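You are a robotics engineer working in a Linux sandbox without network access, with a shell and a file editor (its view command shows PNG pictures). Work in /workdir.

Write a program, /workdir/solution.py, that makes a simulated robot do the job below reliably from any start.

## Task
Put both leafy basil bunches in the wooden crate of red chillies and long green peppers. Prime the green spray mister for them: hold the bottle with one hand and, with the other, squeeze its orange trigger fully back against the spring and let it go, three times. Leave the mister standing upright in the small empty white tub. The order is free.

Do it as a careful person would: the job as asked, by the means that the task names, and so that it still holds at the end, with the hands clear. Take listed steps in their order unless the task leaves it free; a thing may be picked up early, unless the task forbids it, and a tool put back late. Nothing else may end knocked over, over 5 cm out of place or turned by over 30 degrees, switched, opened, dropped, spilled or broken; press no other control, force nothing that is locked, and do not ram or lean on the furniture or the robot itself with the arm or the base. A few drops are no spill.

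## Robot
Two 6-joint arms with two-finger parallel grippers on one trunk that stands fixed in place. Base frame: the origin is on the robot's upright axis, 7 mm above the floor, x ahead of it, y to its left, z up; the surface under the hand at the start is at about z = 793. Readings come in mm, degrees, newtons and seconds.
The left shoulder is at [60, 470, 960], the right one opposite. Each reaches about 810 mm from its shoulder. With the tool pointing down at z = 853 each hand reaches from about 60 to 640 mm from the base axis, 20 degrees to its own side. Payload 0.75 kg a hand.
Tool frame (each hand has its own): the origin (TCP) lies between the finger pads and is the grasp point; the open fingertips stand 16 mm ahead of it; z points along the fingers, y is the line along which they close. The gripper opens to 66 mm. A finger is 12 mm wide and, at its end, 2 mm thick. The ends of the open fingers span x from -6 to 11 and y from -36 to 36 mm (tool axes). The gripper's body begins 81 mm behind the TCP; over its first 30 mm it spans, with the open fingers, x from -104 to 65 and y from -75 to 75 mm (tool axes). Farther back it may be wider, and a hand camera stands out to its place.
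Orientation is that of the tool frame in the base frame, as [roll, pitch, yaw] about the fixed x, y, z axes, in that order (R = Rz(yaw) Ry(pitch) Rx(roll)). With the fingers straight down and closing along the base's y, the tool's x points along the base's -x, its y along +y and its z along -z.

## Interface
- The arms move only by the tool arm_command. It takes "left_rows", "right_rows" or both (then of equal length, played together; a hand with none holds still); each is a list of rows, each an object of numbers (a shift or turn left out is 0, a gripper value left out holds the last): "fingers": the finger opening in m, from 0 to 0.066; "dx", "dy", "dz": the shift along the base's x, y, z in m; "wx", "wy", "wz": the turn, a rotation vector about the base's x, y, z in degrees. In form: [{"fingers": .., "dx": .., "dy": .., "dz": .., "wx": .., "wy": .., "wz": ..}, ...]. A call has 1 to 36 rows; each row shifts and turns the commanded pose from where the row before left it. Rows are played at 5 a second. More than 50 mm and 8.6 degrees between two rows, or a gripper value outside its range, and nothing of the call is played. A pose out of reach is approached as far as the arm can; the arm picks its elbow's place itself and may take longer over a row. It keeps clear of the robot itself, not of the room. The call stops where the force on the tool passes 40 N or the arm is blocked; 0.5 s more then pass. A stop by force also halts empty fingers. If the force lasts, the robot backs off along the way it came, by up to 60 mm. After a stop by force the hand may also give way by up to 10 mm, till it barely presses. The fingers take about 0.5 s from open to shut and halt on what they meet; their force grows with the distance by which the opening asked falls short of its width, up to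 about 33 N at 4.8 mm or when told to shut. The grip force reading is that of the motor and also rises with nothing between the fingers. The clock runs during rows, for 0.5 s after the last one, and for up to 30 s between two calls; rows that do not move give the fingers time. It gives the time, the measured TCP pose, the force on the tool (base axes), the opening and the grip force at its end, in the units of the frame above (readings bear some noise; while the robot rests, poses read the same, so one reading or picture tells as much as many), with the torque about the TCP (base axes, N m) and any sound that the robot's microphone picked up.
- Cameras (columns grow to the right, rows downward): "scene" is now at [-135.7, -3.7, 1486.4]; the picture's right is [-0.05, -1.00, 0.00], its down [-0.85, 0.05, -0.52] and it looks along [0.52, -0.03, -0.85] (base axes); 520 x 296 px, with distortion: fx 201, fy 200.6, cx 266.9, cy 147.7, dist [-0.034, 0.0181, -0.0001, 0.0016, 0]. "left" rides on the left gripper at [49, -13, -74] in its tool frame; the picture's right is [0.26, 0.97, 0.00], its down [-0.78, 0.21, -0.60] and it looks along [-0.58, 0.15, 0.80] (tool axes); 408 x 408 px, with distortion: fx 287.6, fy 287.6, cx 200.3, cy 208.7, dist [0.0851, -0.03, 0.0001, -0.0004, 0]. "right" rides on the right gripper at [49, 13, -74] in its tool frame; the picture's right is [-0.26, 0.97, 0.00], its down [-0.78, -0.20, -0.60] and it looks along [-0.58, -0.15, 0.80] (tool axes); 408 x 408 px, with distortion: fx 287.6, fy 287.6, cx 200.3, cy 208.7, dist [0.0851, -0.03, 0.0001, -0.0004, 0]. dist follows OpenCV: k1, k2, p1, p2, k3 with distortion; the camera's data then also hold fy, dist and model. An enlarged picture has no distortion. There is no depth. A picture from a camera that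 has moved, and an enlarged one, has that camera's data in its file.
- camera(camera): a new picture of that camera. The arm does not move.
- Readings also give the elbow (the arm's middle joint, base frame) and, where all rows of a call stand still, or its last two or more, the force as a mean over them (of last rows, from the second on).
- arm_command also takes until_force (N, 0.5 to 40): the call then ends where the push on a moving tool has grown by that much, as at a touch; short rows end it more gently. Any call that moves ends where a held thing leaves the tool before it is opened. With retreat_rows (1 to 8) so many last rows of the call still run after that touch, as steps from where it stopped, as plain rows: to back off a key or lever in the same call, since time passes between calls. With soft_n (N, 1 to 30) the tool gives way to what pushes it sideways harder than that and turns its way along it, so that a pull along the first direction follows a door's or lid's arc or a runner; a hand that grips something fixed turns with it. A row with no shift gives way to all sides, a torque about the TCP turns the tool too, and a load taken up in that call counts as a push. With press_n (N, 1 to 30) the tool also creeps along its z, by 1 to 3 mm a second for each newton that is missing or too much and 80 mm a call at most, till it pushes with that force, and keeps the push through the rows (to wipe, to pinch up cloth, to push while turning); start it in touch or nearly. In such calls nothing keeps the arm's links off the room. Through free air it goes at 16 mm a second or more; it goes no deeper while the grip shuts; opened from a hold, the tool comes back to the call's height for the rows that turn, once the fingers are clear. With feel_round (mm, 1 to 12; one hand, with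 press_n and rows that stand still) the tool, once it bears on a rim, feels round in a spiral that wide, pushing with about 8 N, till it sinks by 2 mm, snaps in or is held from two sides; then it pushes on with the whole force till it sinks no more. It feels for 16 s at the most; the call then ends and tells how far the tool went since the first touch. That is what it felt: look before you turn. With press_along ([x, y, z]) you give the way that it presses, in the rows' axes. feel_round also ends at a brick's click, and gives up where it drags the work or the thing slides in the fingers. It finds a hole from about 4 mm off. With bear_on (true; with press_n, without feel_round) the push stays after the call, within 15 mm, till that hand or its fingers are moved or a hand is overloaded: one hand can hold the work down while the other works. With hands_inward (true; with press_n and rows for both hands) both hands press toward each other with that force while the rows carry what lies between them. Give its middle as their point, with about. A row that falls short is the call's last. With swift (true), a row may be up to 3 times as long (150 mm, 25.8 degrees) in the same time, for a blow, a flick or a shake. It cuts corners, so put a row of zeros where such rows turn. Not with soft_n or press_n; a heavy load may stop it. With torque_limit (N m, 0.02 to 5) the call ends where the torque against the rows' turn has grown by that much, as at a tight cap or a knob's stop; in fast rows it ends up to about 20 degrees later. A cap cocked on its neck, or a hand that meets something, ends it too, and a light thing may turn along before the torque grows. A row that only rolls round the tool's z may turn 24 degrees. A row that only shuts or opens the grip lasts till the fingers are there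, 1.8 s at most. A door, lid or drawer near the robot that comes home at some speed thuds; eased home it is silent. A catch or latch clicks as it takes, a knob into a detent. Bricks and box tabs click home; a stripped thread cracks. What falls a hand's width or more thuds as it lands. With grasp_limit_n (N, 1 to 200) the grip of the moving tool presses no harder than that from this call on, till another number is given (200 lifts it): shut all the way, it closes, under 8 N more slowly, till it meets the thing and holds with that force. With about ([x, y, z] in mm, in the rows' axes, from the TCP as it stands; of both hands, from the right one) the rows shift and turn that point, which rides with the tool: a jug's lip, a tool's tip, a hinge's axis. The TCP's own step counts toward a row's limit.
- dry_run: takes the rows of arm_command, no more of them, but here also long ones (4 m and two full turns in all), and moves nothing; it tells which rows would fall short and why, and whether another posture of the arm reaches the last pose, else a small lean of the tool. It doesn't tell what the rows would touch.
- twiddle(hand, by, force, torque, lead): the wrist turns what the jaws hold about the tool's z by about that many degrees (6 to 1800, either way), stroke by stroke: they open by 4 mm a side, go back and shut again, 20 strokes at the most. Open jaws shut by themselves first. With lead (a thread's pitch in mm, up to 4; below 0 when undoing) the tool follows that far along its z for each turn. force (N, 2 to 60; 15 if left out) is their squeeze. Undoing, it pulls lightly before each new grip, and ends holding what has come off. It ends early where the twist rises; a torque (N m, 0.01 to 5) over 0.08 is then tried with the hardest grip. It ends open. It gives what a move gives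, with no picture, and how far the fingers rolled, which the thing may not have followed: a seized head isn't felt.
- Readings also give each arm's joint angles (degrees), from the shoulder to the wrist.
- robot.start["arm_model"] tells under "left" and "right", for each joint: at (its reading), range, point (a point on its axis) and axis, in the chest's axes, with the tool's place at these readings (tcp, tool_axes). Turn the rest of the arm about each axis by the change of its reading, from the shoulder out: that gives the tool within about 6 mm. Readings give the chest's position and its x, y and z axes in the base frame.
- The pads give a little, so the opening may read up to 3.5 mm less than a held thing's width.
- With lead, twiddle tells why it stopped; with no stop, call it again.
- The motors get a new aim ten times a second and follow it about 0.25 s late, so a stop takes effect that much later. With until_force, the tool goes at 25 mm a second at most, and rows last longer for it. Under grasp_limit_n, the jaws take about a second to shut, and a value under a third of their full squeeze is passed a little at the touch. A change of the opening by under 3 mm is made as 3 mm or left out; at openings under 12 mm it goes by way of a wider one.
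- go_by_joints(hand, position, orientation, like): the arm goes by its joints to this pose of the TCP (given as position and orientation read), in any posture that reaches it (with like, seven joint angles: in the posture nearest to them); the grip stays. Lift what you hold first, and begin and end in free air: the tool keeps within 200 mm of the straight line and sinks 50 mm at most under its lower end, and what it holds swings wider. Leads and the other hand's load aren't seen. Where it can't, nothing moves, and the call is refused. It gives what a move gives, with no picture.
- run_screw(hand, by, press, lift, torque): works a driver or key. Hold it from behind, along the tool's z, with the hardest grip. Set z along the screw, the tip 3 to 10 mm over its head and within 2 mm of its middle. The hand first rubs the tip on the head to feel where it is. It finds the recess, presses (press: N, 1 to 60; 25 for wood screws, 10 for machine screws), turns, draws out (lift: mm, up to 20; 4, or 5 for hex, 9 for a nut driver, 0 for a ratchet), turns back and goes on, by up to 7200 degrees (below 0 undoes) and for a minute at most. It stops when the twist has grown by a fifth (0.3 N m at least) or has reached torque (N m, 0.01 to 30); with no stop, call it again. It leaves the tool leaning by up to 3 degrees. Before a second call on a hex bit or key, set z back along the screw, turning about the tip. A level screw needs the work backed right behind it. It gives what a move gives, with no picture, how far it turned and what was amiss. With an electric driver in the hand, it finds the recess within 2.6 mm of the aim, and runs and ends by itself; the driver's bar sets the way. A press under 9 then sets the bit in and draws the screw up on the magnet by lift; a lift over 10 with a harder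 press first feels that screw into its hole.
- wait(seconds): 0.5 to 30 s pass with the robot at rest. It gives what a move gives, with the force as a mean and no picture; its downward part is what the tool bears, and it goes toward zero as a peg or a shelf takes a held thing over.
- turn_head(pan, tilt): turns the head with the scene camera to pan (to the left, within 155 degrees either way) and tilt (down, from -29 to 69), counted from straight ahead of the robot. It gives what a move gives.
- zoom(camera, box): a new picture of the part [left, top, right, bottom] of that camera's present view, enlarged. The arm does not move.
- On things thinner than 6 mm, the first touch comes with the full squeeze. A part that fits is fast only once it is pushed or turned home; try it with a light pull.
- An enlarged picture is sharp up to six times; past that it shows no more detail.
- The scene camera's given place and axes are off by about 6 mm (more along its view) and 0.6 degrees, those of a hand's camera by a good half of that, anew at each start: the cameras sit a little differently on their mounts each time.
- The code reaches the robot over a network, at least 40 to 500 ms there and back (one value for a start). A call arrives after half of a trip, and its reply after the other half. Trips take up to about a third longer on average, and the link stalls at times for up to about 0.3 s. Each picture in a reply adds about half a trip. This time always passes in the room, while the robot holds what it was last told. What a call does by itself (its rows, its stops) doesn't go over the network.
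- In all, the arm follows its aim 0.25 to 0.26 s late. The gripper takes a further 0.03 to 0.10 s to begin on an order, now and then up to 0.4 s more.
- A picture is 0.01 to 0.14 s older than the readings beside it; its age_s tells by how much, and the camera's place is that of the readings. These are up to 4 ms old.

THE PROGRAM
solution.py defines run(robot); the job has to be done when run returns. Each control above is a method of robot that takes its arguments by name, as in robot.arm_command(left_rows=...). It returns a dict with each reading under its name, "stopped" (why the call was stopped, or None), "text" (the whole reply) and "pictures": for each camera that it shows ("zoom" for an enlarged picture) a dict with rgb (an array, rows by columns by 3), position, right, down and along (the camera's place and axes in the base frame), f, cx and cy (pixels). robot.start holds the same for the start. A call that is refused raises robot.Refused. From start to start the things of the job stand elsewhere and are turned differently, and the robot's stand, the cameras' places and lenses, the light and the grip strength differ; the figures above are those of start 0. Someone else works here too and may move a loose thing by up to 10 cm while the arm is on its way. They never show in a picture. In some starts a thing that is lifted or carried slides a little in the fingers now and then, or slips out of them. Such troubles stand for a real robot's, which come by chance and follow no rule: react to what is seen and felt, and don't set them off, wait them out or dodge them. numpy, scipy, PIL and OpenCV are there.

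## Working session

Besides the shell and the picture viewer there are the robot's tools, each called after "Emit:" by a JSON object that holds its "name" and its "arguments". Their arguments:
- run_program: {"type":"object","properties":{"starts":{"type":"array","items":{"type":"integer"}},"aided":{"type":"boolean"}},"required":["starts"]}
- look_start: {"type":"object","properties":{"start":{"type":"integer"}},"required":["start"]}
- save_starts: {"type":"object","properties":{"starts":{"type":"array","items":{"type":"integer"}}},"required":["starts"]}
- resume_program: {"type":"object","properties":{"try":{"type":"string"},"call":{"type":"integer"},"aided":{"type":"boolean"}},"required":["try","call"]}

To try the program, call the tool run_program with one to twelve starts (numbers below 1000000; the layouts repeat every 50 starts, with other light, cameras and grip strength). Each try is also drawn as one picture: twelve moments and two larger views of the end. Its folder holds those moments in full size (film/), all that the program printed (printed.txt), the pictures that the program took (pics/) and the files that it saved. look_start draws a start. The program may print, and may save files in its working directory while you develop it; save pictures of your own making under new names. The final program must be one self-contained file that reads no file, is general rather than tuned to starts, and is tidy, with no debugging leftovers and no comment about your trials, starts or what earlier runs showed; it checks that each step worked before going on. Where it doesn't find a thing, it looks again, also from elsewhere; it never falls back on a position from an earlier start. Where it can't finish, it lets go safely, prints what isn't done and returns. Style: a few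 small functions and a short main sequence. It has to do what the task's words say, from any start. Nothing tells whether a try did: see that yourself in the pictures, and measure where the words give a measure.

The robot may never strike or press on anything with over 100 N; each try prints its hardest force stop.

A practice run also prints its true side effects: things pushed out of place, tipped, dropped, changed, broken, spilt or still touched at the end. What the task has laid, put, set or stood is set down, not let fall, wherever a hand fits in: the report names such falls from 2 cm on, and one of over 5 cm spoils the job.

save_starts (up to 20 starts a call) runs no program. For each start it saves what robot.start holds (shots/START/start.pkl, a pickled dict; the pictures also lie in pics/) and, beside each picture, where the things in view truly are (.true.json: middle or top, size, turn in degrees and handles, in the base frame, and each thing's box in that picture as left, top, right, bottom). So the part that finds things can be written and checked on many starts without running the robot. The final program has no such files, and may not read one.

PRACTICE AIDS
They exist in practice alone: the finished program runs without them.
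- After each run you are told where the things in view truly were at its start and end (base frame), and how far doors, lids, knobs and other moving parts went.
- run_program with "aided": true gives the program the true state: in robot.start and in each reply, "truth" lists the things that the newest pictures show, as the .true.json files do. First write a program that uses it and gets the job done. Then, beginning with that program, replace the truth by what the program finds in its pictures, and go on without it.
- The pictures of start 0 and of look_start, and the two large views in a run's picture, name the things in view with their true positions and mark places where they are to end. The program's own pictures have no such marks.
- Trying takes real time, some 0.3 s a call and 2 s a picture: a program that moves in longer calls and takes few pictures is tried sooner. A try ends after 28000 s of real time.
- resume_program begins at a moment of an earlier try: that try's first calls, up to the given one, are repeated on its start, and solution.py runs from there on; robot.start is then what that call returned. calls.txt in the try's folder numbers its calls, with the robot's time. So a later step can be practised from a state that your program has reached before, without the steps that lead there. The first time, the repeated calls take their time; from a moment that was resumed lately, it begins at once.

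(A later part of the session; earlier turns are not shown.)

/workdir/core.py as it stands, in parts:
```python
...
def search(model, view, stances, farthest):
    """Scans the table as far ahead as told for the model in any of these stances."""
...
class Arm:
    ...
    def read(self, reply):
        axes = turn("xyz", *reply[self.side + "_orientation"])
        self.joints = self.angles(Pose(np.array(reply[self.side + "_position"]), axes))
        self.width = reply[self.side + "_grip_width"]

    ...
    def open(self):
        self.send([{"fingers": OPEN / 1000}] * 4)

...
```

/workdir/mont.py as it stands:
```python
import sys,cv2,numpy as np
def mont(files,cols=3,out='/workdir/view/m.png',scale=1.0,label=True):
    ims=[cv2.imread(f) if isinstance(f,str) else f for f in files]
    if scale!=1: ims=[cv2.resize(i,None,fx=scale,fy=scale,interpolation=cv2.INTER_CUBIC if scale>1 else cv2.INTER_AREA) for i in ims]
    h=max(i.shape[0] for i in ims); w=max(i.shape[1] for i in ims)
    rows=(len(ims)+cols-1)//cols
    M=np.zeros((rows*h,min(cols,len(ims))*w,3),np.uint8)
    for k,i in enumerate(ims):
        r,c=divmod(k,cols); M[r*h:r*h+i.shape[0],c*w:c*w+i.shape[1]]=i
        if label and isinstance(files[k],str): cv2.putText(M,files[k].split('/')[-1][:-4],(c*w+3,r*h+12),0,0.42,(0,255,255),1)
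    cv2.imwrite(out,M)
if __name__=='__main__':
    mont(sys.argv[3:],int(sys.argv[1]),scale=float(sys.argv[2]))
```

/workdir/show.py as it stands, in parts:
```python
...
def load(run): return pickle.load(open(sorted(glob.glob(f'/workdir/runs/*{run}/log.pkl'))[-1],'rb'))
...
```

```bash
cd /workdir && cat dev.py mk.sh tr.sh ed.py; ls runs | tail -20
```

```text
# ================= development hooks
import pickle as _pk, time as _tm, traceback as _tb
np.set_printoptions(precision=0, suppress=True, linewidth=200)
_L = dict(views=[], fits=[], moves=[], basil=[]); _T = {}; _S = dict(n=0, t=0); _out = open('trace.txt', 'w')
def _p(*a): print('[%d %.0fs]' % (_S['n'], _S['t']), *a, file=_out, flush=True)
def _note(r):
    for t in r.get('truth') or []:
        k = t['name']
        if k == 'basil bunch': k += str(int(t['size'][0]))
        if 'top' in t: k += ' top'
        if any(w in k for w in ('basil', 'mister', 'tub', 'chilli crate')): _T[k] = t
    _S['t'] = r.get('time_s', _S['t'])
    if 'left_ft_force' in r: _S['r'] = r
def _held(r, side):
    ts = [t for t in r.get('truth') or [] if t['name'] in ('basil bunch', 'water mister')]
    if ts and r[side + '_grip_width'] < 64:
        p = np.array(r[side + '_position']); t = min(ts, key=lambda t: np.linalg.norm((t['centre'] - p)[:2]))
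        _p('      held', t['name'][:5], p, (t['centre'] - p) @ turn('xyz', *r[side + '_orientation']), 'tilt', t['tilt'], 'foot', t['foot_top_z'][0], 'w', r[side + '_grip_width'])
class _R:
    def __init__(s, r): s.r = r; s.start = r.start; s.Refused = r.Refused; _note(r.start)
    def __getattr__(s, n):
        def f(**k):
            r = getattr(s.r, n)(**k); _S['n'] += 1; _note(r)
            for c, p in (r.get('pictures') or {}).items():
                p['id'] = len(_L['views']); _L['views'].append((_S['n'], k.get('camera'), p, dict(_T)))
            if n == 'arm_command': _held(r, 'left' if 'left_rows' in k else 'right')
            h = [l for l in r['text'].split('\n') if 'heard' in l or 'out of reach' in l]
            if h or r.get('stopped'): _p('   !!', h, r.get('stopped'))
            return r
        return f
_vi = View.__init__
def _v(s, p): _vi(s, p); s.id = p.get('id')
View.__init__ = _v
def _true(name):
    try:
        if name == 'mister':
            t = _T['water mister']; R = turn('z', t['yaw'] + 180)
            return Pose(np.array([*t['centre'][:2], t['foot_top_z'][0]]) - 10 * R[:, 0], R), t['tilt'], 360
        if name == 'tub':
            t = _T['small serving tub top']; return standing(*t['top'][:2], t['top'][2] - 3, t['yaw']), 0, 180
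        if name != 'crate': return _true('mister') if name == 'mister or tub' else None
        t = _T['chilli crate']; return standing(*t['centre'][:2], t['foot_top_z'][0], t['yaw'] + 93), 0, 180
    except KeyError: return None
_fit = fit; _last = []
def fit(model, view, guess, *a):
    r = _fit(model, view, guess, *a)
    if model.name == 'fingers': _S['cal'] = (np.round((r[0].at - guess.at) @ guess.axes, 1).tolist(), round(r[1], 2))
    else: _last.append(r)
    return r
_bf = best_fit
def best_fit(model, view, guesses, *a):
    _last.clear(); r = _bf(model, view, guesses, *a); pose, sc = max(_last, key=lambda f: f[1]); t = _true(model.name)
    if r is not None: pose = r
    cam = _L['views'][view.id][1]
    _p('   fit', model.name, cam, 'v%d' % view.id, '%.2f' % sc, pose.at, 'yaw %.0f tilt %.0f' % (pose.yaw, pose.tilt), 'moved', pose.at - guesses[0].at,
       *(('ERR', pose.at - t[0].at, '%.0f' % wrap(pose.yaw - t[0].yaw, t[2]), 'ttilt', t[1]) if t else ()), _S.get('cal') if cam != 'scene' else '')
    _L['fits'].append((view.id, model.name, tuple(pose), sc, (view.eye, view.axes), tuple(guesses[0]), a, [tuple(p) for p in model.parts])); return r
_ba = Table.basil
def _basil(s, view, *a):
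    r = _ba(s, view, *a); o = []
    for b in r:
        o += ['|', b.at, '%.0f' % b.yaw]
        ts = [t for k, t in _T.items() if 'basil' in k]
        if ts:
            t = min(ts, key=lambda t: np.linalg.norm(t['centre'][:2] - b.at[:2]))
            o += ['ERR', ((b.at - t['centre']) @ turn('z', t['yaw']))[:2], '%.0f' % wrap(b.yaw - t['yaw']), int(t['size'][0])]
    _p('   basil v%d' % view.id, *o); _L['basil'].append((view.id, [tuple(b) for b in r], (view.eye, view.axes))); return r
Table.basil = _basil
_fo = Arm.follow
def _follow(s, *w, **k):
    p0 = s.pose; h0 = s.heading
    try: _fo(s, *w, **k)
    finally: _L['moves'].append((_S['n'], s.side, tuple(p0), tuple(w[-1]), tuple(s.pose), s.angles(p0), s.angles(w[-1]), s.angles(s.pose), h0, s.heading, 'start' in k, s.width, _S['r'][s.side + '_ft_force'], _S['r'][s.side + '_ft_torque'], tuple(s.command)))
Arm.follow = _follow
def _wrap(owner, name, after=None):
    get = (lambda: globals()[name]) if owner is None else (lambda: getattr(owner, name))
    f = get()
    def g(*a, **k):
        if not after: _p(name)
        r = f(*a, **k)
        if after: _p('  ', name, *after(r, *a))
        return r
    g.__name__ = name
    if owner is None: globals()[name] = g
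    else: setattr(owner, name, g)
for _n in ('calibrate', 'move_basil', 'bring_mister', 'prime', 'stand_in_tub', 'stand_up', 'clear_mister'):
    if _n in globals(): _wrap(None, _n)
_wrap(Arm, 'shut', lambda r, s, *a: (s.side, 'w', s.width, s.pose.at, 'lean %.0f' % (180 - s.pose.tilt), 'q', s.angles(s.pose), *[(k, v) for k, v in _T.get('water mister trigger', {}).items() if k not in ('name', 'centre', 'size', 'yaw', 'tilt', 'foot_top_z') and s.side == 'left' and s.pose.tilt < 130][:1]))
_wrap(Arm, 'open', lambda r, s, *a: (s.side, s.pose.at))
_wrap(Arm, 'set_down', lambda r, s, *a: (r, s.pose.at, 'w', s.width))
_wrap(None, 'calibrate', lambda r, t: (t.left.skew.round(1).tolist(), t.right.skew.round(1).tolist(), t.head.misplaced, 'level err %.0f' % (t.level - _true('mister')[0].at[2])))
_wrap(Table, 'count_packed', lambda r, s, *a: (s.covers[-1], s.packed, 'level %.0f' % s.level))
_wrap(None, 'plan_carry', lambda r, t, *a: ('lean %.0f' % (180 - r[0].tilt), 'q', t.right.angles(r[1][0] @ r[0]), t.right.angles(r[1][-1] @ r[0]), r[1][8].at, r[1][-1].at, '%.0f' % r[1][-1].yaw))
_run = run
def run(robot):
    t0 = _tm.process_time()
    def pr(*a): _p('PRINT', *a); _bp(*a)
    import builtins; _bp = builtins.print
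    globals()['print'] = lambda *a, **k: _bp(*a, **k) if k else pr(*a)
    try: _run(_R(robot))
    except Exception: _p(_tb.format_exc()); _bp(_tb.format_exc()[-600:])
    finally:
        _p('END cpu %.0f' % (_tm.process_time() - t0)); _pk.dump(_L, open('log.pkl', 'wb'))
cat core.py dev.py > solution.py && python3 -c "import ast;ast.parse(open('solution.py').read())"
# tr.sh RUN [grep pattern]
grep -E "${2:-.}" $(ls -d runs/*$1 | tail -1)/trace.txt | sed 's/\.\([] ]\)/\1/g; s/  */ /g; s/\[ /[/g; s/ttilt 0//; s/(the readings.*//' | cut -c1-170
class Ed:
    def __init__(s,f='core.py'): s.f=f; s.t=open(f).read()
    def rep(s,a,b):
        assert s.t.count(a)==1,(s.t.count(a),a); s.t=s.t.replace(a,b)
    def span(s,a,b,new):
        assert s.t.count(a)==1,(s.t.count(a),a); i=s.t.index(a); j=s.t.index(b,i) if b else len(s.t); s.t=s.t[:i]+new+s.t[j:]
    def save(s): open(s.f,'w').write(s.t)
018_start19
018_start8
019_start1
019_start19
019_start20
019_start23
019_start24
019_start33
019_start39
019_start9
020_start14
020_start16
020_start21
020_start23
020_start27
020_start29
020_start3
020_start34
020_start36
020_start7
```

```bash
cd /workdir && sh tr.sh 020_start3 | grep -v "held\|fit \(crate\|tub\|tomato\)" | head -60; ls runs/020_start3; cat runs/020_start3/*.txt | head -0
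```

```text
[7 12s] fit mister scene v1 0.51 [361 -202 800] yaw -70 tilt 0 moved [1 2 -0] ERR [-9 -12 7] -0  
[7 12s] basil v1 | [316 -100 800] -4 ERR [-33 -10] -9 112 | [309 -16 800] 2 ERR [-33 -15] -3 113
[8 12s] count_packed [297 0] 0 level 800
[8 12s] calibrate
[11 24s] fit mister or tub left v3 0.46 [368 -201 808] yaw -69 tilt 2 moved [7 1 8] ERR [-2 -11 15] 1  ([1.8, 2.2, -0.6], 0.41)
[14 30s] fit mister or tub left v4 0.43 [378 -196 802] yaw -69 tilt 1 moved [17 6 2] ERR [7 -6 9] 1  ([2.0, 1.1, -3.0], 0.46)
[17 36s] fit mister or tub left v5 0.46 [383 -190 795] yaw -69 tilt 1 moved [22 11 -5] ERR [13 -1 2] 1  ([1.5, 1.1, -2.2], 0.44)
[22 49s] fit mister or tub right v6 0.47 [369 -199 793] yaw -69 tilt 1 moved [7 3 -7] ERR [-2 -9 0] 1  ([-1.9, -0.2, 1.4], 0.4)
[25 56s] fit mister or tub right v7 0.54 [374 -199 795] yaw -69 tilt 2 moved [13 2 -5] ERR [4 -10 2] 1  ([-1.7, -0.2, 0.9], 0.43)
[28 62s] fit mister or tub right v8 0.56 [376 -194 801] yaw -70 tilt 2 moved [15 7 1] ERR [5 -5 8] 0  ([-2.2, -0.7, 1.3], 0.44)
[30 69s] calibrate [0.5, 0.0, -0.0, -1.2, 1.1, 1.1] [-0.1, -0.0, 0.0, 1.1, -0.0, 0.4] [4 12 0] level err 4
[31 69s] fit mister scene v9 0.50 [368 -190 797] yaw -70 tilt 0 moved [6 11 -0] ERR [-3 -1 4] -0  
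[31 69s] fit mister scene v9 0.50 [368 -190 797] yaw -70 tilt 0 moved [2 -2 -0] ERR [-3 -0 4] -0  
[31 69s] basil v9 | [321 -88 797] -4 ERR [-27 1] -9 112 | [314 -3 797] 4 ERR [-26 -3] -1 113
[32 69s] count_packed [324 0] 0 level 797
[32 69s] move_basil
[35 84s] basil v11 | [316 -6 797] 1 ERR [-24 -6] -4 113 | [316 -91 797] -31 ERR [-32 -1] -36 112
[37 85s] basil v12 | [342 -16 797] 0 ERR [-26 -6] -4 113 | [313 -86 797] -39 ERR [-34 4] -44 112
[37 85s] PRINT Looking again: the basil is not where it was
[44 98s] fit mister scene v13 0.50 [368 -190 797] yaw -70 tilt 0 moved [-0 0 -0] ERR [-3 -0 4] -0  
[44 98s] basil v13 | [321 -87 797] -5 ERR [-27 2] -10 112 | [342 -13 797] 2 ERR [-26 -4] -2 113
[45 98s] count_packed [297 0] 0 level 797
[45 98s] move_basil
[48 107s] basil v15 | [322 -90 797] -5 ERR [-26 -0] -10 112 | [345 -16 797] 1 ERR [-23 -6] -3 113
[52 111s] basil v16 | [345 -16 797] 0 ERR [-24 -7] -4 113 | [328 -86 797] 145 ERR [-20 3] 140 112
[60 121s] shut left w 52.1 [356 -15 817] lean 0 q [-59 65 39 0 76 -59]
[64 134s] open left [432 171 877]
[71 147s] fit mister scene v17 0.50 [368 -190 797] yaw -70 tilt 0 moved [0 -0 -0] ERR [-3 -1 4] -0  
[71 147s] basil v17 | [321 -89 797] -4 ERR [-26 2] -9 112
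[72 147s] count_packed [4329 783] 1 level 797
[72 147s] move_basil
[75 157s] basil v19 | [316 -90 797] -4 ERR [-31 1] -9 112
[78 159s] basil v20 | [316 -91 797] 174 ERR [-31 -0] 169 112
[84 168s] shut left w 58.3 [329 -92 824] lean 25 q [-67 60 52 12 45 -69]
[88 180s] open left [342 158 876]
[94 193s] fit mister scene v21 0.51 [368 -190 797] yaw -70 tilt 0 moved [-0 -0 -0] ERR [-3 -1 4] -0  
[94 193s] basil v21
[95 193s] count_packed [4365 756] 1 level 797
[98 195s] basil v24
[101 198s] basil v26
[106 208s] basil v27
[111 218s] basil v28 | [516 -5 797] -80 ERR [-178 -71] -172 113 | [463 -64 797] -168 ERR [-236 -16] 100 113 | [449 5 797] 174 ERR [-167 -5] 82 113
[111 218s] move_basil
[115 230s] basil v29 | [387 -32 797] -84 ERR [46 -55] -3 112 | [333 -40 797] 93 ERR [45 -109] 174 112 | [426 21 797] 163 ERR [0 -8] -116 112 | [442 -55 797] 66 ERR [78 -5
[118 234s] basil v30 | [411 11 797] 86 ERR [21 -1] -177 112 | [352 12 797] 65 ERR [26 -60] 162 112
[129 248s] shut left w 54.8 [401 17 818] lean 15 q [-57 56 57 13 57 97]
[134 267s] open left [342 162 874]
[143 282s] fit mister scene v32 0.50 [367 -190 797] yaw -70 tilt 0 moved [-0 0 -0] ERR [-3 -0 4] -0  
[143 282s] basil v32
[144 282s] count_packed [4284 4734] 2 level 797
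[144 282s] bring_mister
[144 282s] plan_carry lean 0 q [42 22 71 0 87 113] [53 33 55 -0 92 -37] [355 -143 819] [342 -97 819] 90
[147 290s] fit mister right v34 0.61 [366 -190 795] yaw -70 tilt 1 moved [-1 0 -2] ERR [-4 -0 2] 0  ([-2.6, -0.3, 1.9], 0.43)
[149 293s] fit mister right v35 0.65 [368 -188 794] yaw -70 tilt 0 moved [1 2 -1] ERR [-3 2 1] -0  ([-3.1, -1.0, 1.3], 0.42)
[153 300s] shut right w 23.8 [369 -188 999] lean 1 q [42 24 74 0 83 112]
[157 313s] fit mister scene v36 0.55 [339 -95 821] yaw 89 tilt 1 moved [1 -2 4] ERR [-4 1 4] -2 ttilt 2 
[167 324s] set_down None [342 -92 999] w 23.8
[168 326s] open right [342 -92 999]
[175 338s] fit mister scene v37 0.00 [367 -192 797] yaw -70 tilt 0 moved [-0 -2 0] ERR [27 -99 4] -161  
[175 338s] fit mister scene v37 0.55 [338 -93 797] yaw 89 tilt 1 moved [6 -1 -0] ERR [-2 0 4] -2  
calls.txt
film
film.png
log.pkl
pics
printed.txt
solution.py
trace.txt
```

```bash
cd /workdir && for s in 14 21 34 3 23 7 16 27 29 36; do echo "== $s"; sh tr.sh 020_start$s "count|PRINT"; done
```

```text
== 14
[8 12s] count_packed [1413 1215] 0 level 800
[32 64s] count_packed [756 405] -1 level 809
[73 130s] count_packed [5877 846] 0 level 809
[116 194s] count_packed [5787 981] 0 level 809
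[135 225s] PRINT Looking again: the basil is not where it was
[144 237s] count_packed [5769 945] 0 level 809
[187 299s] count_packed [5760 972] 0 level 809
[211 335s] PRINT Looking again: the basil is not where it was
[221 348s] count_packed [5787 1026] 0 level 809
[266 414s] count_packed [5778 4635] 1 level 809
[315 478s] count_packed [5796 4590] 1 level 809
[391 597s] count_packed [5796 4545] 1 level 809
[440 668s] count_packed [5796 4464] 1 level 809
[456 693s] PRINT Not done: both basil bunches in the crate
== 21
[8 12s] count_packed [1575 1341] 0 level 800
[32 63s] count_packed [846 369] -1 level 809
[76 131s] count_packed [6444 558] 0 level 809
[120 194s] count_packed [6462 540] 0 level 809
[164 257s] count_packed [5868 4977] 1 level 809
[213 321s] count_packed [5859 4905] 1 level 809
[294 445s] count_packed [5895 4968] 1 level 809
[345 525s] count_packed [5895 4905] 1 level 809
[361 549s] PRINT Not done: both basil bunches in the crate
== 34
[8 12s] count_packed [1215 657] 0 level 800
[32 67s] count_packed [396 18] -1 level 806
[71 138s] count_packed [5526 288] 0 level 806
[111 200s] count_packed [5499 297] 0 level 806
[151 268s] count_packed [5553 4509] 1 level 806
[196 335s] count_packed [5562 4572] 1 level 806
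[270 460s] count_packed [5553 4554] 1 level 806
[318 537s] count_packed [5553 4572] 1 level 806
[334 563s] PRINT Not done: both basil bunches in the crate
== 3
[8 12s] count_packed [297 0] 0 level 800
[32 69s] count_packed [324 0] 0 level 797
[37 85s] PRINT Looking again: the basil is not where it was
[45 98s] count_packed [297 0] 0 level 797
[72 147s] count_packed [4329 783] 1 level 797
[95 193s] count_packed [4365 756] 1 level 797
[144 282s] count_packed [4284 4734] 2 level 797
[176 338s] count_packed [4311 4680] 2 level 797
[235 446s] count_packed [4284 4671] 2 level 797
[265 503s] count_packed [4284 4716] 2 level 797
[265 503s] PRINT Done.
== 23
[8 13s] count_packed [576 243] 0 level 800
[32 70s] count_packed [603 234] 0 level 796
[54 118s] count_packed [5256 819] 1 level 796
[81 172s] count_packed [5238 828] 1 level 796
[108 226s] count_packed [5193 4617] 2 level 796
[140 277s] count_packed [5148 4491] 2 level 796
[198 391s] count_packed [5202 4608] 2 level 796
[236 461s] count_packed [5184 4680] 2 level 796
[236 461s] PRINT Done.
== 7
[8 9s] count_packed [522 108] 0 level 800
[32 64s] count_packed [423 18] 0 level 794
[39 84s] PRINT Looking again: the left arm does not reach
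[46 95s] count_packed [450 18] 0 level 794
[68 140s] count_packed [5049 180] 1 level 794
[95 187s] count_packed [4680 4662] 2 level 794
[129 239s] count_packed [4662 4554] 2 level 794
[189 347s] count_packed [4662 4572] 2 level 794
[221 401s] count_packed [4707 4581] 2 level 794
[221 401s] PRINT Done.
== 16
[8 11s] count_packed [1188 720] 0 level 800
[32 65s] count_packed [1143 702] 0 level 803
[37 80s] PRINT Looking again: the basil is not where it was
[46 93s] count_packed [1134 693] 0 level 803
[74 140s] count_packed [5931 1017] 1 level 803
[78 153s] PRINT Looking again: the right arm does not reach
[87 169s] count_packed [5904 990] 1 level 803
[110 207s] count_packed [5859 972] 1 level 803
[135 261s] count_packed [5958 4986] 2 level 803
[163 303s] count_packed [5922 4932] 2 level 803
[219 401s] count_packed [5913 4941] 2 level 803
[247 452s] count_packed [5931 4977] 2 level 803
[247 452s] PRINT Done.
== 27
[12 13s] count_packed [837 315] 0 level 800
[36 67s] count_packed [801 297] 0 level 801
[60 114s] count_packed [5382 927] 1 level 801
[86 162s] count_packed [5400 4914] 2 level 801
[120 215s] count_packed [5418 4887] 2 level 801
[178 315s] count_packed [5490 4896] 2 level 801
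[205 360s] count_packed [5472 4896] 2 level 801
[205 360s] PRINT Done.
== 29
[8 11s] count_packed [900 387] 0 level 800
[32 63s] count_packed [1035 594] 0 level 793
[58 124s] count_packed [5958 747] 1 level 793
[81 162s] count_packed [5949 738] 1 level 793
[103 203s] count_packed [6021 4707] 2 level 793
[133 248s] count_packed [5976 4698] 2 level 793
[188 346s] count_packed [5976 4698] 2 level 793
[213 387s] count_packed [6048 4698] 2 level 793
[213 387s] PRINT Done.
== 36
[8 12s] count_packed [1179 828] 0 level 800
[32 67s] count_packed [999 558] 0 level 811
[54 114s] count_packed [5796 963] 1 level 811
[77 152s] count_packed [5769 927] 1 level 811
[99 193s] count_packed [5679 4743] 2 level 811
[133 242s] count_packed [5787 4671] 2 level 811
[189 342s] count_packed [5724 4635] 2 level 811
[225 398s] count_packed [5760 4689] 2 level 811
[225 398s] PRINT Done.
```

```bash
cd /workdir && sh tr.sh 020_start3 | awk -F'[][ ]' '$2>=78 && $2<=135' | grep -v "fit \(crate\|tub\)" | head -70
```

```text
[78 159s] basil v20 | [316 -91 797] 174 ERR [-31 -0] 169 112
[84 168s] held basil [328 -97 826] [-18 9 8] tilt 0 foot 793.0 w 58.3
[84 168s] shut left w 58.3 [329 -92 824] lean 25 q [-67 60 52 12 45 -69]
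[85 170s] held basil [328 -96 917] [-16 8 9] tilt 1 foot 883.0 w 58.3
[86 174s] held basil [344 150 931] [-20 -1 6] tilt 23 foot 875.0 w 58.3
[87 177s] held basil [344 155 877] [-23 2 -4] tilt 27 foot 826.0 w 53.7
[88 180s] open left [342 158 876]
[94 193s] fit mister scene v21 0.51 [368 -190 797] yaw -70 tilt 0 moved [-0 -0 -0] ERR [-3 -1 4] -0  
[94 193s] fit tomato scene v21 0.62 [465 34 797] yaw 1 tilt 0 moved [-0 -0 -0] 
[94 193s] basil v21
[95 193s] count_packed [4365 756] 1 level 797
[98 195s] basil v24
[101 198s] basil v26
[106 208s] basil v27
[111 218s] basil v28 | [516 -5 797] -80 ERR [-178 -71] -172 113 | [463 -64 797] -168 ERR [-236 -16] 100 113 | [449 5 797] 174 ERR [-167 -5] 82 113
[111 218s] move_basil
[115 230s] basil v29 | [387 -32 797] -84 ERR [46 -55] -3 112 | [333 -40 797] 93 ERR [45 -109] 174 112 | [426 21 797] 163 ERR [0 -8] -116 112 | [442 -55 797] 66 ERR [78 -5
[118 234s] basil v30 | [411 11 797] 86 ERR [21 -1] -177 112 | [352 12 797] 65 ERR [26 -60] 162 112
[129 248s] held basil [402 12 820] [-7 2 -3] tilt 0 foot 793.0 w 54.8
[129 248s] shut left w 54.8 [401 17 818] lean 15 q [-57 56 57 13 57 97]
[130 251s] held basil [404 12 919] [-7 3 -4] tilt 3 foot 889.0 w 54.8
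[131 259s] held basil [363 107 921] [-13 12 -5] tilt 21 foot 879.0 w 53.7
[132 263s] held basil [344 158 920] [-16 5 -7] tilt 14 foot 884.0 w 53.7
[133 265s] held basil [344 159 874] [-18 5 -4] tilt 6 foot 844.0 w 53.5
[134 267s] open left [342 162 874]
```

```bash
cd /workdir && python3 sg.py 020_start3:17 020_start3:21 020_start3:28 020_start3:29 020_start3:30 020_start3:32; cat sg.py
```

```text
"""sg.py run:id ... : views with green mask"""
from show import *
ims=[]
for a in sys.argv[1:]:
    r,i=a.split(':'); L=load(r); im=pic(L,int(i)); v=View(L['views'][int(i)][2])
    cs,_=cv2.findContours((v.colours[GREEN]>0.3).astype(np.uint8),cv2.RETR_LIST,1); cv2.drawContours(im,cs,-1,(255,0,255),1)
    cv2.putText(im,r,(3,30),0,.5,(0,255,255),1); ims.append(im)
cols=min(len(ims),3 if len(ims)<7 else 4); mont(ims,cols,scale=min(1,1500/cols/max(i.shape[1] for i in ims)))
```

View /workdir/view/m.png

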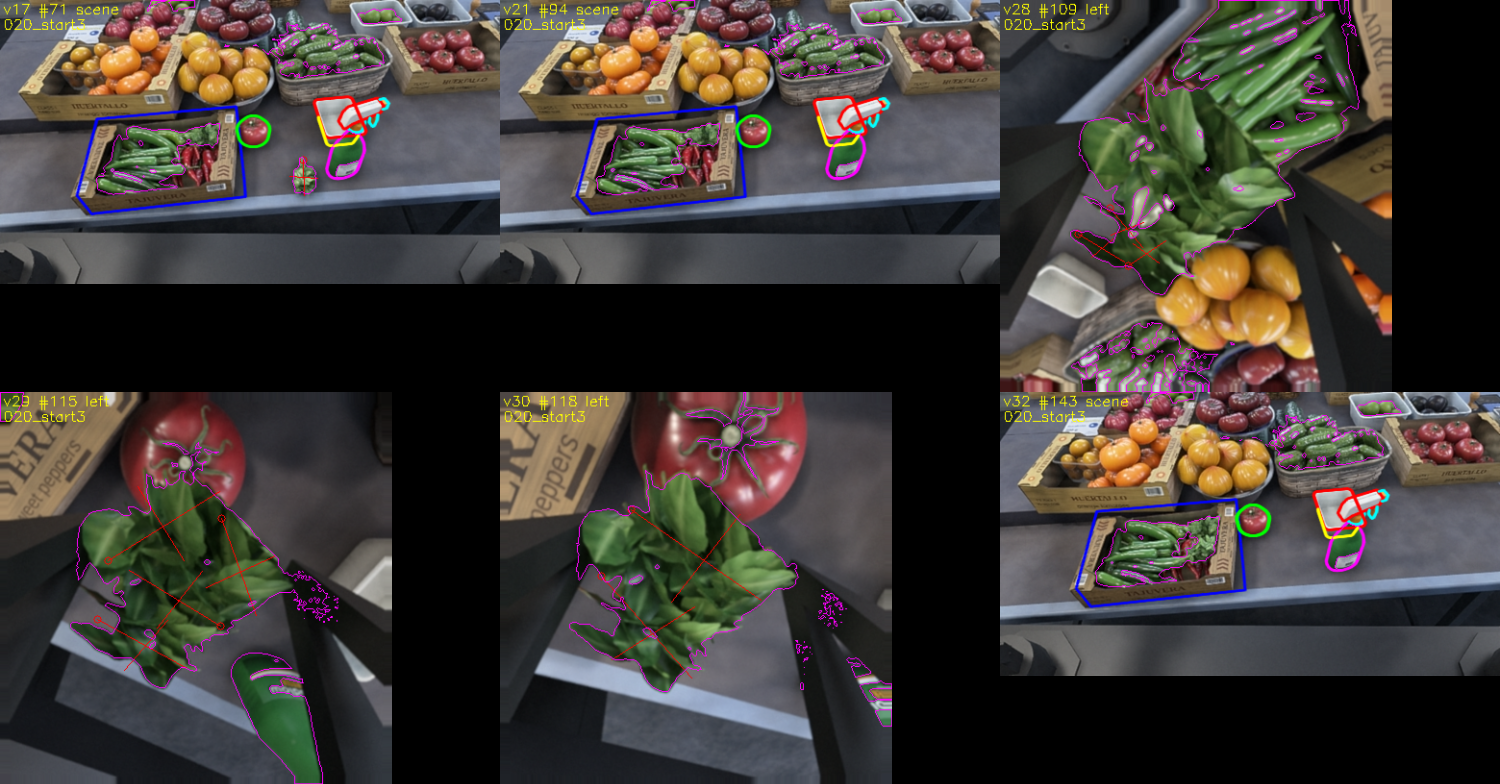

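View /workdir/runs/020_start3/film.png

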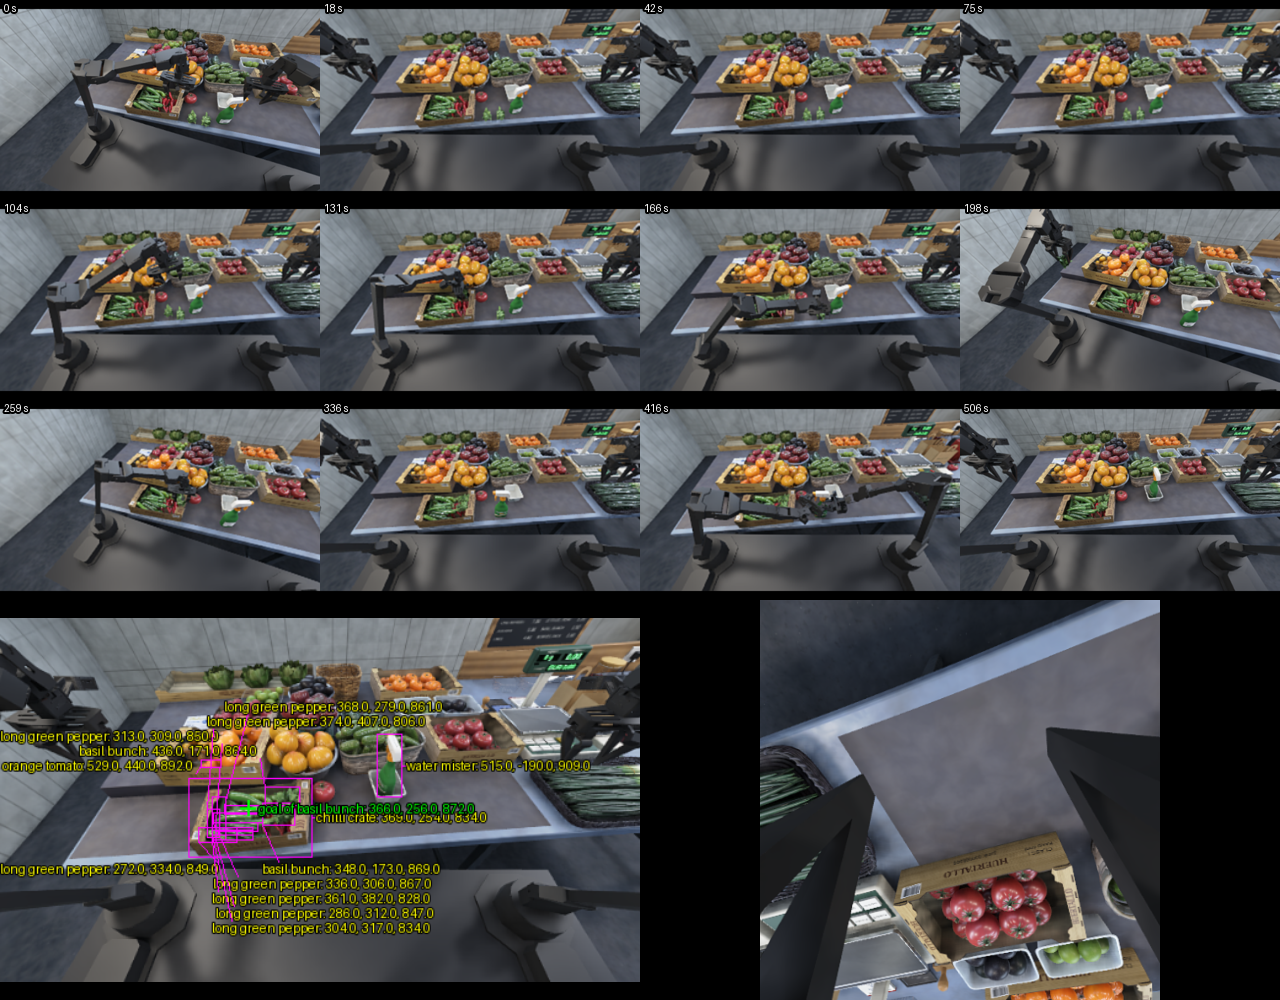

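```bash
cd /workdir && sh tr.sh 020_start14 | awk -F'[][ ]' '$2>=30 && $2<=266' | grep -v "fit \(crate\|tub\|mister\|tomato\)" | head -70; cat runs/020_start14/printed.txt | head
```

```text
[30 64s] calibrate [0.8, -0.2, -0.1, -1.8, 0.6, 3.4] [-0.8, 0.0, 0.0, 2.1, 0.5, -2.0] [4 -6 0] level err -1
[31 64s] basil v9 | [344 -77 809] -12 ERR [-23 1] -7 112 | [349 7 809] -6 ERR [-25 -4] -1 113
[32 64s] count_packed [756 405] -1 level 809
[35 71s] basil v12 | [343 -79 809] -11 ERR [-24 -1] -6 112 | [349 5 809] -6 ERR [-25 -6] -1 113
[38 73s] basil v14 | [341 -76 809] -12 ERR [-27 1] -7 112 | [348 8 809] -6 ERR [-27 -4] -1 113
[43 82s] basil v15 | [353 -86 809] -6 ERR [-13 -8] -1 112 | [370 -17 809] -127 ERR [-3 -27] -122 113
[48 90s] basil v16 | [374 23 809] 143 ERR [-3 14] 148 113
[48 90s] move_basil
[51 98s] basil v17 | [352 7 809] -8 ERR [-22 -4] -3 113 | [330 -76 809] -68 ERR [-38 1] -63 112
[54 100s] basil v18 | [353 8 809] -8 ERR [-22 -3] -3 113
[60 108s] held basil [366 6 831] [-10 6 -13] tilt 0 foot 810.0 w 51.1
[60 108s] shut left w 51.1 [366 8 832] lean 8 q [-59 62 43 8 78 -53]
[61 111s] held basil [365 6 924] [-10 6 -13] tilt 1 foot 902.0 w 51.1
[62 115s] held basil [502 162 935] [-12 2 -15] tilt 8 foot 907.0 w 51.1
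[63 117s] held basil [499 162 887] [-10 2 -16] tilt 7 foot 861.0 w 51.1
[64 118s] open left [498 164 885]
[72 130s] basil v20 | [343 -77 809] -12 ERR [-24 1] -7 112
[73 130s] count_packed [5877 846] 0 level 809
[76 132s] basil v23 | [343 -79 809] -11 ERR [-24 -1] -6 112
[79 134s] basil v25 | [341 -76 809] -12 ERR [-26 1] -7 112
[84 142s] basil v26 | [353 -81 809] -19 ERR [-14 -2] -14 112
[89 151s] basil v27
[89 151s] move_basil
[92 159s] basil v28 | [342 -76 809] -14 ERR [-25 2] -9 112
[96 162s] basil v29 | [344 -77 809] 165 ERR [-23 1] 170 112
[102 170s] held basil [354 -86 836] [-14 5 2] tilt 0 foot 810.0 w 57.6
[102 170s] shut left w 57.6 [357 -83 837] lean 26 q [-64 59 51 10 46 -55]
[103 172s] held basil [354 -84 923] [-12 4 2] tilt 0 foot 897.0 w 57.2
[104 173s] held basil [355 -85 930] [-13 4 1] tilt 0 foot 904.0 w 57.2
[105 177s] held basil [412 163 939] [-15 1 1] tilt 23 foot 888.0 w 57.2
[106 180s] held basil [407 168 887] [-19 4 -10] tilt 26 foot 844.0 w 51.8
[107 182s] open left [405 170 888]
[115 194s] basil v31
[116 194s] count_packed [5787 981] 0 level 809
[119 196s] basil v34
[122 198s] basil v36
[127 206s] basil v37
[132 215s] basil v38 | [456 -5 809] 61 ERR [-173 26] -22 113 | [316 190 809] 83 ERR [4 189] -0 113 | [525 17 809] 11 ERR [-142 -40] -72 113 | [340 78 809] -54 ERR [-105 1
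[132 215s] move_basil
[135 225s] basil v39 | [294 239 809] 147 ERR [72 -28] 82 112 | [308 295 809] 148 ERR [130 -17] 83 112 | [271 197 809] -23 ERR [24 -25] -88 112
[135 225s] PRINT Looking again: the basil is not where it was
[143 237s] basil v41
[144 237s] count_packed [5769 945] 0 level 809
[147 238s] basil v44
[150 240s] basil v46
[155 249s] basil v47
[160 258s] basil v48 | [307 191 809] -72 ERR [4 198] -155 113 | [439 15 809] 9 ERR [-154 45] -74 113 | [317 264 809] 86 ERR [77 196] 3 113 | [327 98 809] -63 ERR [-86 167
[160 258s] move_basil
[163 268s] basil v49 | [282 258 809] -4 ERR [-5 -67] 1 112 | [293 210 809] 170 ERR [11 -113] 175 112 | [297 304 809] -179 ERR [7 -19] -174 112
[166 270s] basil v50 | [279 266 809] -83 ERR [6 -39] -79 112
[171 277s] held basil [266 282 836] [30 -4 32] tilt 163 foot 769.0 w 62.6
[171 277s] shut left w 62.6 [266 287 836] lean 25 q [-58 11 133 43 35 25]
[172 279s] held basil [272 284 937] [27 -5 32] tilt 165 foot 871.0 w 62.6
[173 280s] held basil [269 283 935] [27 -5 33] tilt 164 foot 867.0 w 62.6
[174 283s] held basil [408 174 911] [31 -3 23] tilt 143 foot 836.0 w 62.6
[175 284s] held basil [408 165 929] [31 -2 23] tilt 143 foot 852.0 w 62.6
[176 286s] held basil [408 162 888] [33 -2 19] tilt 144 foot 823.0 w 62.6
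[177 288s] open left [406 163 890]
[186 299s] basil v52
[187 299s] count_packed [5760 972] 0 level 809
[190 301s] basil v55
[193 303s] basil v57
[198 312s] basil v58
[203 321s] basil v59 | [320 277 809] 75 ERR [91 198] -8 113 | [313 173 809] -93 ERR [-14 192] -176 113
[203 321s] move_basil
[206 330s] basil v60 | [313 304 809] -75 ERR [-99 -3] 85 112 | [308 364 809] -156 ERR [-114 -61] 4 112 | [262 300 809] 109 ERR [-49 -16] -91 112
[211 335s] basil v61 | [299 325 809] 125 ERR [-67 -11] -104 112 | [314 385 809] 83 ERR [-123 -38] -146 112 | [261 296 809] 97 ERR [-21 -20] -132 112
[211 335s] PRINT Looking again: the basil is not where it was
[220 348s] basil v63
[221 348s] count_packed [5787 1026] 0 level 809
Looking again: the basil is not where it was
Looking again: the basil is not where it was
Not done: both basil bunches in the crate
```

```bash
cd /workdir && sh tr.sh 020_start7 | awk -F'[][ ]' '$2>=30 && $2<=68' | grep -v "fit \(crate\|tub\|mister\|tomato\)" | head -30; echo; sh tr.sh 020_start16 | awk -F'[][ ]' '$2>=72 && $2<=110' | grep -v "fit \(crate\|tub\|mister\|tomato\)" | head -30
```

```text
[30 64s] calibrate [-0.2, 0.1, -0.0, 1.5, -0.5, 0.5] [1.5, -0.0, -0.0, -0.9, -2.1, 0.5] [3 -9 0] level err 3
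[31 64s] basil v9 | [295 -239 794] 44 ERR [-12 9] 1 112 | [303 -63 794] -5 ERR [-19 1] -2 113
[32 64s] count_packed [423 18] 0 level 794
[32 64s] move_basil
[35 80s] basil v11 | [296 -64 794] 2 ERR [-26 0] 5 113
[39 84s] basil v12 | [301 -62 794] 14 ERR [-21 2] 17 113
[39 84s] PRINT Looking again: the left arm does not reach
[45 95s] basil v13 | [295 -239 794] 43 ERR [-12 9] -0 112 | [303 -63 794] -6 ERR [-19 1] -3 113
[46 95s] count_packed [450 18] 0 level 794
[46 95s] move_basil
[49 105s] basil v15 | [305 -63 794] -6 ERR [-17 1] -3 113
[51 107s] basil v16 | [304 -63 794] -6 ERR [-18 1] -3 113
[56 115s] held basil [322 -75 817] [3 -7 -9] tilt 0 foot 791.0 w 47.9
[56 115s] shut left w 47.9 [325 -76 817] lean 8 q [-65 69 32 3 71 -60]
[57 118s] held basil [323 -76 912] [2 -7 -9] tilt 5 foot 880.0 w 47.9
[58 122s] held basil [438 98 918] [6 -4 -10] tilt 7 foot 884.0 w 46.7
[59 125s] held basil [442 101 876] [2 -2 -12] tilt 17 foot 834.0 w 45.6
[60 127s] open left [445 102 876]
[67 140s] basil v17 | [295 -239 794] 43 ERR [-12 9] 0 112
[68 140s] count_packed [5049 180] 1 level 794
[68 140s] move_basil

[73 140s] basil v17 | [347 -173 803] -162 ERR [-10 -4] -24 112
[74 140s] count_packed [5931 1017] 1 level 803
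[74 140s] move_basil
[78 153s] basil v19 | [356 -176 803] -143 ERR [-15 4] -5 112
[78 153s] PRINT Looking again: the right arm does not reach
[86 169s] basil v20 | [347 -174 803] -161 ERR [-10 -4] -23 112
[87 169s] count_packed [5904 990] 1 level 803
[87 169s] move_basil
[90 176s] basil v22 | [352 -176 803] -153 ERR [-12 2] -15 112
[92 177s] basil v23 | [354 -176 803] -154 ERR [-14 3] -16 112
[99 186s] held basil [342 -177 824] [3 -5 -9] tilt 0 foot 805.0 w 49.8
[99 186s] shut right w 49.8 [343 -181 823] lean 0 q [45 34 95 0 51 19]
[100 188s] held basil [342 -178 904] [4 -5 -10] tilt 0 foot 885.0 w 49.5
[101 191s] held basil [329 -35 901] [-2 -6 -9] tilt 3 foot 880.0 w 47.9
[102 194s] held basil [332 -33 828] [-2 -6 -10] tilt 4 foot 807.0 w 47.5
[103 196s] open right [334 -38 828]
[109 207s] basil v24 | [341 -33 803] -177 ERR [-9 -3] -10 112
[110 207s] count_packed [5859 972] 1 level 803
[110 207s] move_basil
```

```bash
cd /workdir && python3 - <<'E'
import json,glob
for s in (3,14,7,0,22):
    for t in json.load(open(glob.glob(f'shots/{s}/pics/*scene.true.json')[0])):
        if 'basil' in t['name']: print(s,t)
E
sh tr.sh 020_start14 | awk -F'[][ ]' '$2>=221 && $2<=266' | grep  "held\|shut\|open" | head -20
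for d in runs/01[89]_* runs/020_*; do python3 - $d <<'E'
import sys,re
L=open(sys.argv[1]+'/trace.txt').read().split('\n'); out=[]
last=None
for i,l in enumerate(L):
    if 'held basil' in l:
        m=re.search(r'\] \[(.*?)\] tilt (\S+) foot (\S+) w (\S+)',l); last=(' '.join(m[1].replace('.','').split()),m[2],m[4])
    if ' shut ' in l and last and 'held basil' in L[i-1]: first=last; lean=re.search(r'lean (\d+)',l)[1]
    if ' open ' in l and last: out.append(f'L{lean} {first[0]} w{first[2]} -> {last[0]} t{last[1]} w{last[2]}'); last=None
print(sys.argv[1][5:],' | '.join(out))
E
done
```

```text
[251 391s] held basil [290 338 835] [21 -4 2] tilt 111 foot 769.0 w 61.9
[251 391s] shut left w 61.9 [290 343 835] lean 24 q [-41 5 141 47 21 58]
[252 394s] held basil [303 343 938] [18 -4 3] tilt 109 foot 873.0 w 61.9
[253 395s] held basil [296 340 936] [18 -4 3] tilt 111 foot 870.0 w 61.9
[254 398s] held basil [408 170 913] [7 1 -7] tilt 88 foot 857.0 w 59.0
[255 399s] held basil [409 166 929] [6 0 -7] tilt 90 foot 873.0 w 59.0
[256 402s] held basil [409 163 886] [7 1 -8] tilt 99 foot 829.0 w 55.4
[257 404s] open left [408 165 888]
019_start1 L1 -12 1 -14 w52.6 -> -12 0 -14 t0 w52.6 | L15 7 -3 -2 w57.8 -> 6 2 -3 t0 w50.4 | L0 5 -0 -8 w50.9 -> 3 -3 -6 t29 w50.0
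019_start19 L15 -16 14 5 w53.1 -> -16 4 -7 t13 w51.8 | L8 -13 -2 1 w56.3 -> -13 -3 -0 t8 w56.3 | L0 -14 12 -5 w54.1 -> -26 1 -15 t19 w50.2
019_start20 L0 -3 -3 -15 w48.3 -> -3 1 -18 t6 w48.1 | L0 -9 -6 -8 w54.0 -> -2 5 -8 t0 w54.0 | L15 2 12 -4 w54.8 -> -15 -3 -0 t21 w45.4
019_start23 L15 -16 4 -4 w52.6 -> 63 -10 88 t0 w29.8 | L8 -7 1 -2 w54.8 -> -13 -3 -1 t8 w54.6 | L15 -17 1 3 w55.2 -> -15 -1 4 t17 w54.0
019_start24 L0 -10 -0 -12 w52.8 -> -10 1 -13 t0 w52.8 | L15 -16 -1 1 w57.4 -> -13 -2 -3 t8 w57.1
019_start33 L15 -5 10 -8 w52.5 -> -4 7 -5 t12 w50.2 | L0 -7 1 -9 w53.1 -> -6 -2 -20 t23 w48.5
019_start39 L15 -6 -6 -9 w52.3 -> -6 -6 -9 t14 w52.1 | L1 5 -2 -11 w50.1 -> 7 -2 -11 t15 w50.1
019_start9 L0 9 3 -17 w49.2 -> 9 2 -17 t0 w49.2 | L8 -8 5 -3 w54.4 -> -5 3 -5 t10 w54.4
020_start14 L8 -10 6 -13 w51.1 -> -10 2 -16 t7 w51.1 | L26 -14 5 2 w57.6 -> -19 4 -10 t26 w51.8 | L25 30 -4 32 w62.6 -> 33 -2 19 t144 w62.6 | L24 21 -4 2 w61.9 -> 7 1 -8 t99 w55.4
020_start16 L15 3 15 -13 w48.8 -> 1 8 -11 t10 w48.5 | L0 3 -5 -9 w49.8 -> -2 -6 -10 t4 w47.5 | L0 -9 7 -12 w52.1 -> 1 3 -11 t5 w50.2
020_start21 L8 -9 -0 -13 w51.6 -> -6 2 -13 t6 w51.0 | L0 -4 3 -7 w53.2 -> -4 3 -6 t1 w53.2 | L8 -7 -3 -6 w52.9 -> -9 1 -9 t13 w50.5
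020_start23 L15 -17 4 -5 w52.8 -> -15 2 -6 t13 w52.4 | L8 -4 0 -2 w53.8 -> -14 -3 -0 t13 w53.6 | L0 0 -4 -1 w50.0 -> -4 -4 1 t44 w47.8
020_start27 L15 -12 2 -9 w50.8 -> -9 -7 -13 t9 w49.0 | L0 -8 1 -10 w52.5 -> -5 -0 -11 t8 w51.5
020_start29 L8 -11 12 -16 w51.3 -> 5 5 -17 t10 w50.2 | L0 -4 2 -12 w52.1 -> -3 3 -11 t1 w52.1 | L8 -5 -8 -12 w52.4 -> -3 3 -11 t3 w51.7
020_start3 L0 -11 8 -11 w52.1 -> -14 -2 -10 t7 w50.6 | L25 -18 9 8 w58.3 -> -23 2 -4 t27 w53.7 | L15 -7 2 -3 w54.8 -> -18 5 -4 t6 w53.5
020_start34 L0 7 -5 -16 w46.5 -> 8 -2 -16 t1 w46.5 | L0 -8 1 -6 w53.1 -> -9 2 -6 t0 w53.1 | L0 -6 -2 -8 w52.8 -> -9 0 -16 t22 w48.5
020_start36 L0 7 7 -15 w49.1 -> 6 3 -16 t0 w48.8 | L0 -8 0 -8 w53.2 -> -9 1 -8 t3 w53.0 | L0 -6 -5 -9 w51.9 -> -4 0 -11 t1 w51.9
020_start7 L8 3 -7 -9 w47.9 -> 2 -2 -12 t17 w45.6 | L0 -10 4 -6 w53.2 -> -17 4 -2 t12 w52.1Traceback (most recent call last):
  File "<stdin>", line 4, in <module>
TypeError: string indices must be integers, not 'str'
Traceback (most recent call last):
  File "<stdin>", line 2, in <module>
FileNotFoundError: [Errno 2] No such file or directory: 'runs/018_start19/trace.txt'
Traceback (most recent call last):
  File "<stdin>", line 2, in <module>
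FileNotFoundError: [Errno 2] No such file or directory: 'runs/018_start8/trace.txt'
```

```bash
cd /workdir && python3 - <<'E'
import json,glob
for s in (3,14):
    d=json.load(open(glob.glob(f'shots/{s}/pics/*scene.true.json')[0]))
    for k,v in d.items():
        if isinstance(v,list):
            for t in v:
                if 'basil' in str(t): print(s,t)
E
cat peek.py; cat show.py | head -40; sed -n 84,92p runs/020_start3/calls.txt | cut -c1-200
```

```text
3 {'name': 'basil bunch', 'centre': [340.0, 2.0, 829.0], 'size': [113.0, 60.0, 72.0], 'yaw': 5.0, 'tilt': 0, 'foot_top_z': [793.0, 865.0], 'box': [304, 164, 320, 187]}
3 {'name': 'basil bunch', 'centre': [348.0, -87.0, 821.0], 'size': [112.0, 60.0, 57.0], 'yaw': 5.0, 'tilt': 0, 'foot_top_z': [793.0, 850.0], 'box': [327, 167, 344, 193]}
14 {'name': 'basil bunch', 'centre': [375.0, 9.0, 846.0], 'size': [113.0, 60.0, 72.0], 'yaw': -5.0, 'tilt': 0, 'foot_top_z': [810.0, 882.0], 'box': [259, 155, 279, 181]}
14 {'name': 'basil bunch', 'centre': [367.0, -80.0, 838.0], 'size': [112.0, 60.0, 57.0], 'yaw': -5.0, 'tilt': 0, 'foot_top_z': [810.0, 867.0], 'box': [288, 156, 307, 186]}
def run(robot):
    robot.camera(camera="left")
    r=robot.zoom(camera="scene", box=[130,120,280,220])
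    for t in r['truth']:
        if 'basil' in t['name'] or 'chilli crate' in t['name']: print({k:t[k] for k in t if k!='box'})
"""show.py RUN [view ids]: draw the fits of a run"""
import sys,pickle,glob
from core import *
from mont import mont
MOD=dict(mister=MISTER,tub=TUB,crate=CRATE)
def draw(view,model,pose,im):
    for c,p,n in outline(model,pose,view,2):
        for u in view.pixels(pose.place(p)):
            if abs(u).max()<5000: cv2.circle(im,tuple((u*16).round().astype(int)),12,[(255,0,255),(255,255,0),(0,0,255),(0,255,255),(0,255,0),(255,0,0),(0,0,255)][c],-1,cv2.LINE_AA,4)
def load(run): return pickle.load(open(sorted(glob.glob(f'/workdir/runs/*{run}/log.pkl'))[-1],'rb'))
def pic(L,i):
    n,c,p,T=L['views'][i]; v=View(p); im=np.ascontiguousarray(v.rgb[...,::-1])
    for f in L['fits']:
        if f[0]==i: v.eye,v.axes=f[4]; draw(v,Model('',0,[Part(*p) for p in f[7]]),Pose(*f[2]),im)
    for j,bs,eye in L['basil']:
        if j==i:
            v.eye,v.axes=eye
            for b in bs:
                b=Pose(*b).raised(33)
                for a in ((50,0,0),(0,33,0)):
                    u=v.pixels(b.place([a,-np.array(a)])).astype(int); cv2.line(im,tuple(u[0]),tuple(u[1]),(0,0,255),1); a[0] and cv2.circle(im,tuple(u[0]),4,(0,0,255),1)
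    cv2.putText(im,f'v{i} #{n} {c}',(3,14),0,.5,(0,255,255),1); return im
if __name__=='__main__':
    L=load(sys.argv[1]); a=sys.argv[2:]
    ids=[i for i,v in enumerate(L['views']) if (v[1]=='scene')==(a[0]=='scene')] if a[0] in('hand','scene') else [int(x) for x in a]
    ims=[pic(L,i) for i in ids]; w=max(i.shape[1] for i in ims); cols=min(len(ims),3 if len(ims)<7 else 4 if len(ims)<13 else 6)
    mont(ims,cols,scale=min(1,1500/cols/w))
84 167.5 s arm_command
85 170.0 s arm_command
86 174.3 s arm_command
87 177.4 s arm_command
88 179.9 s arm_command
89 181.5 s arm_command
90 183.0 s arm_command
91 184.3 s arm_command
92 191.6 s arm_command
```

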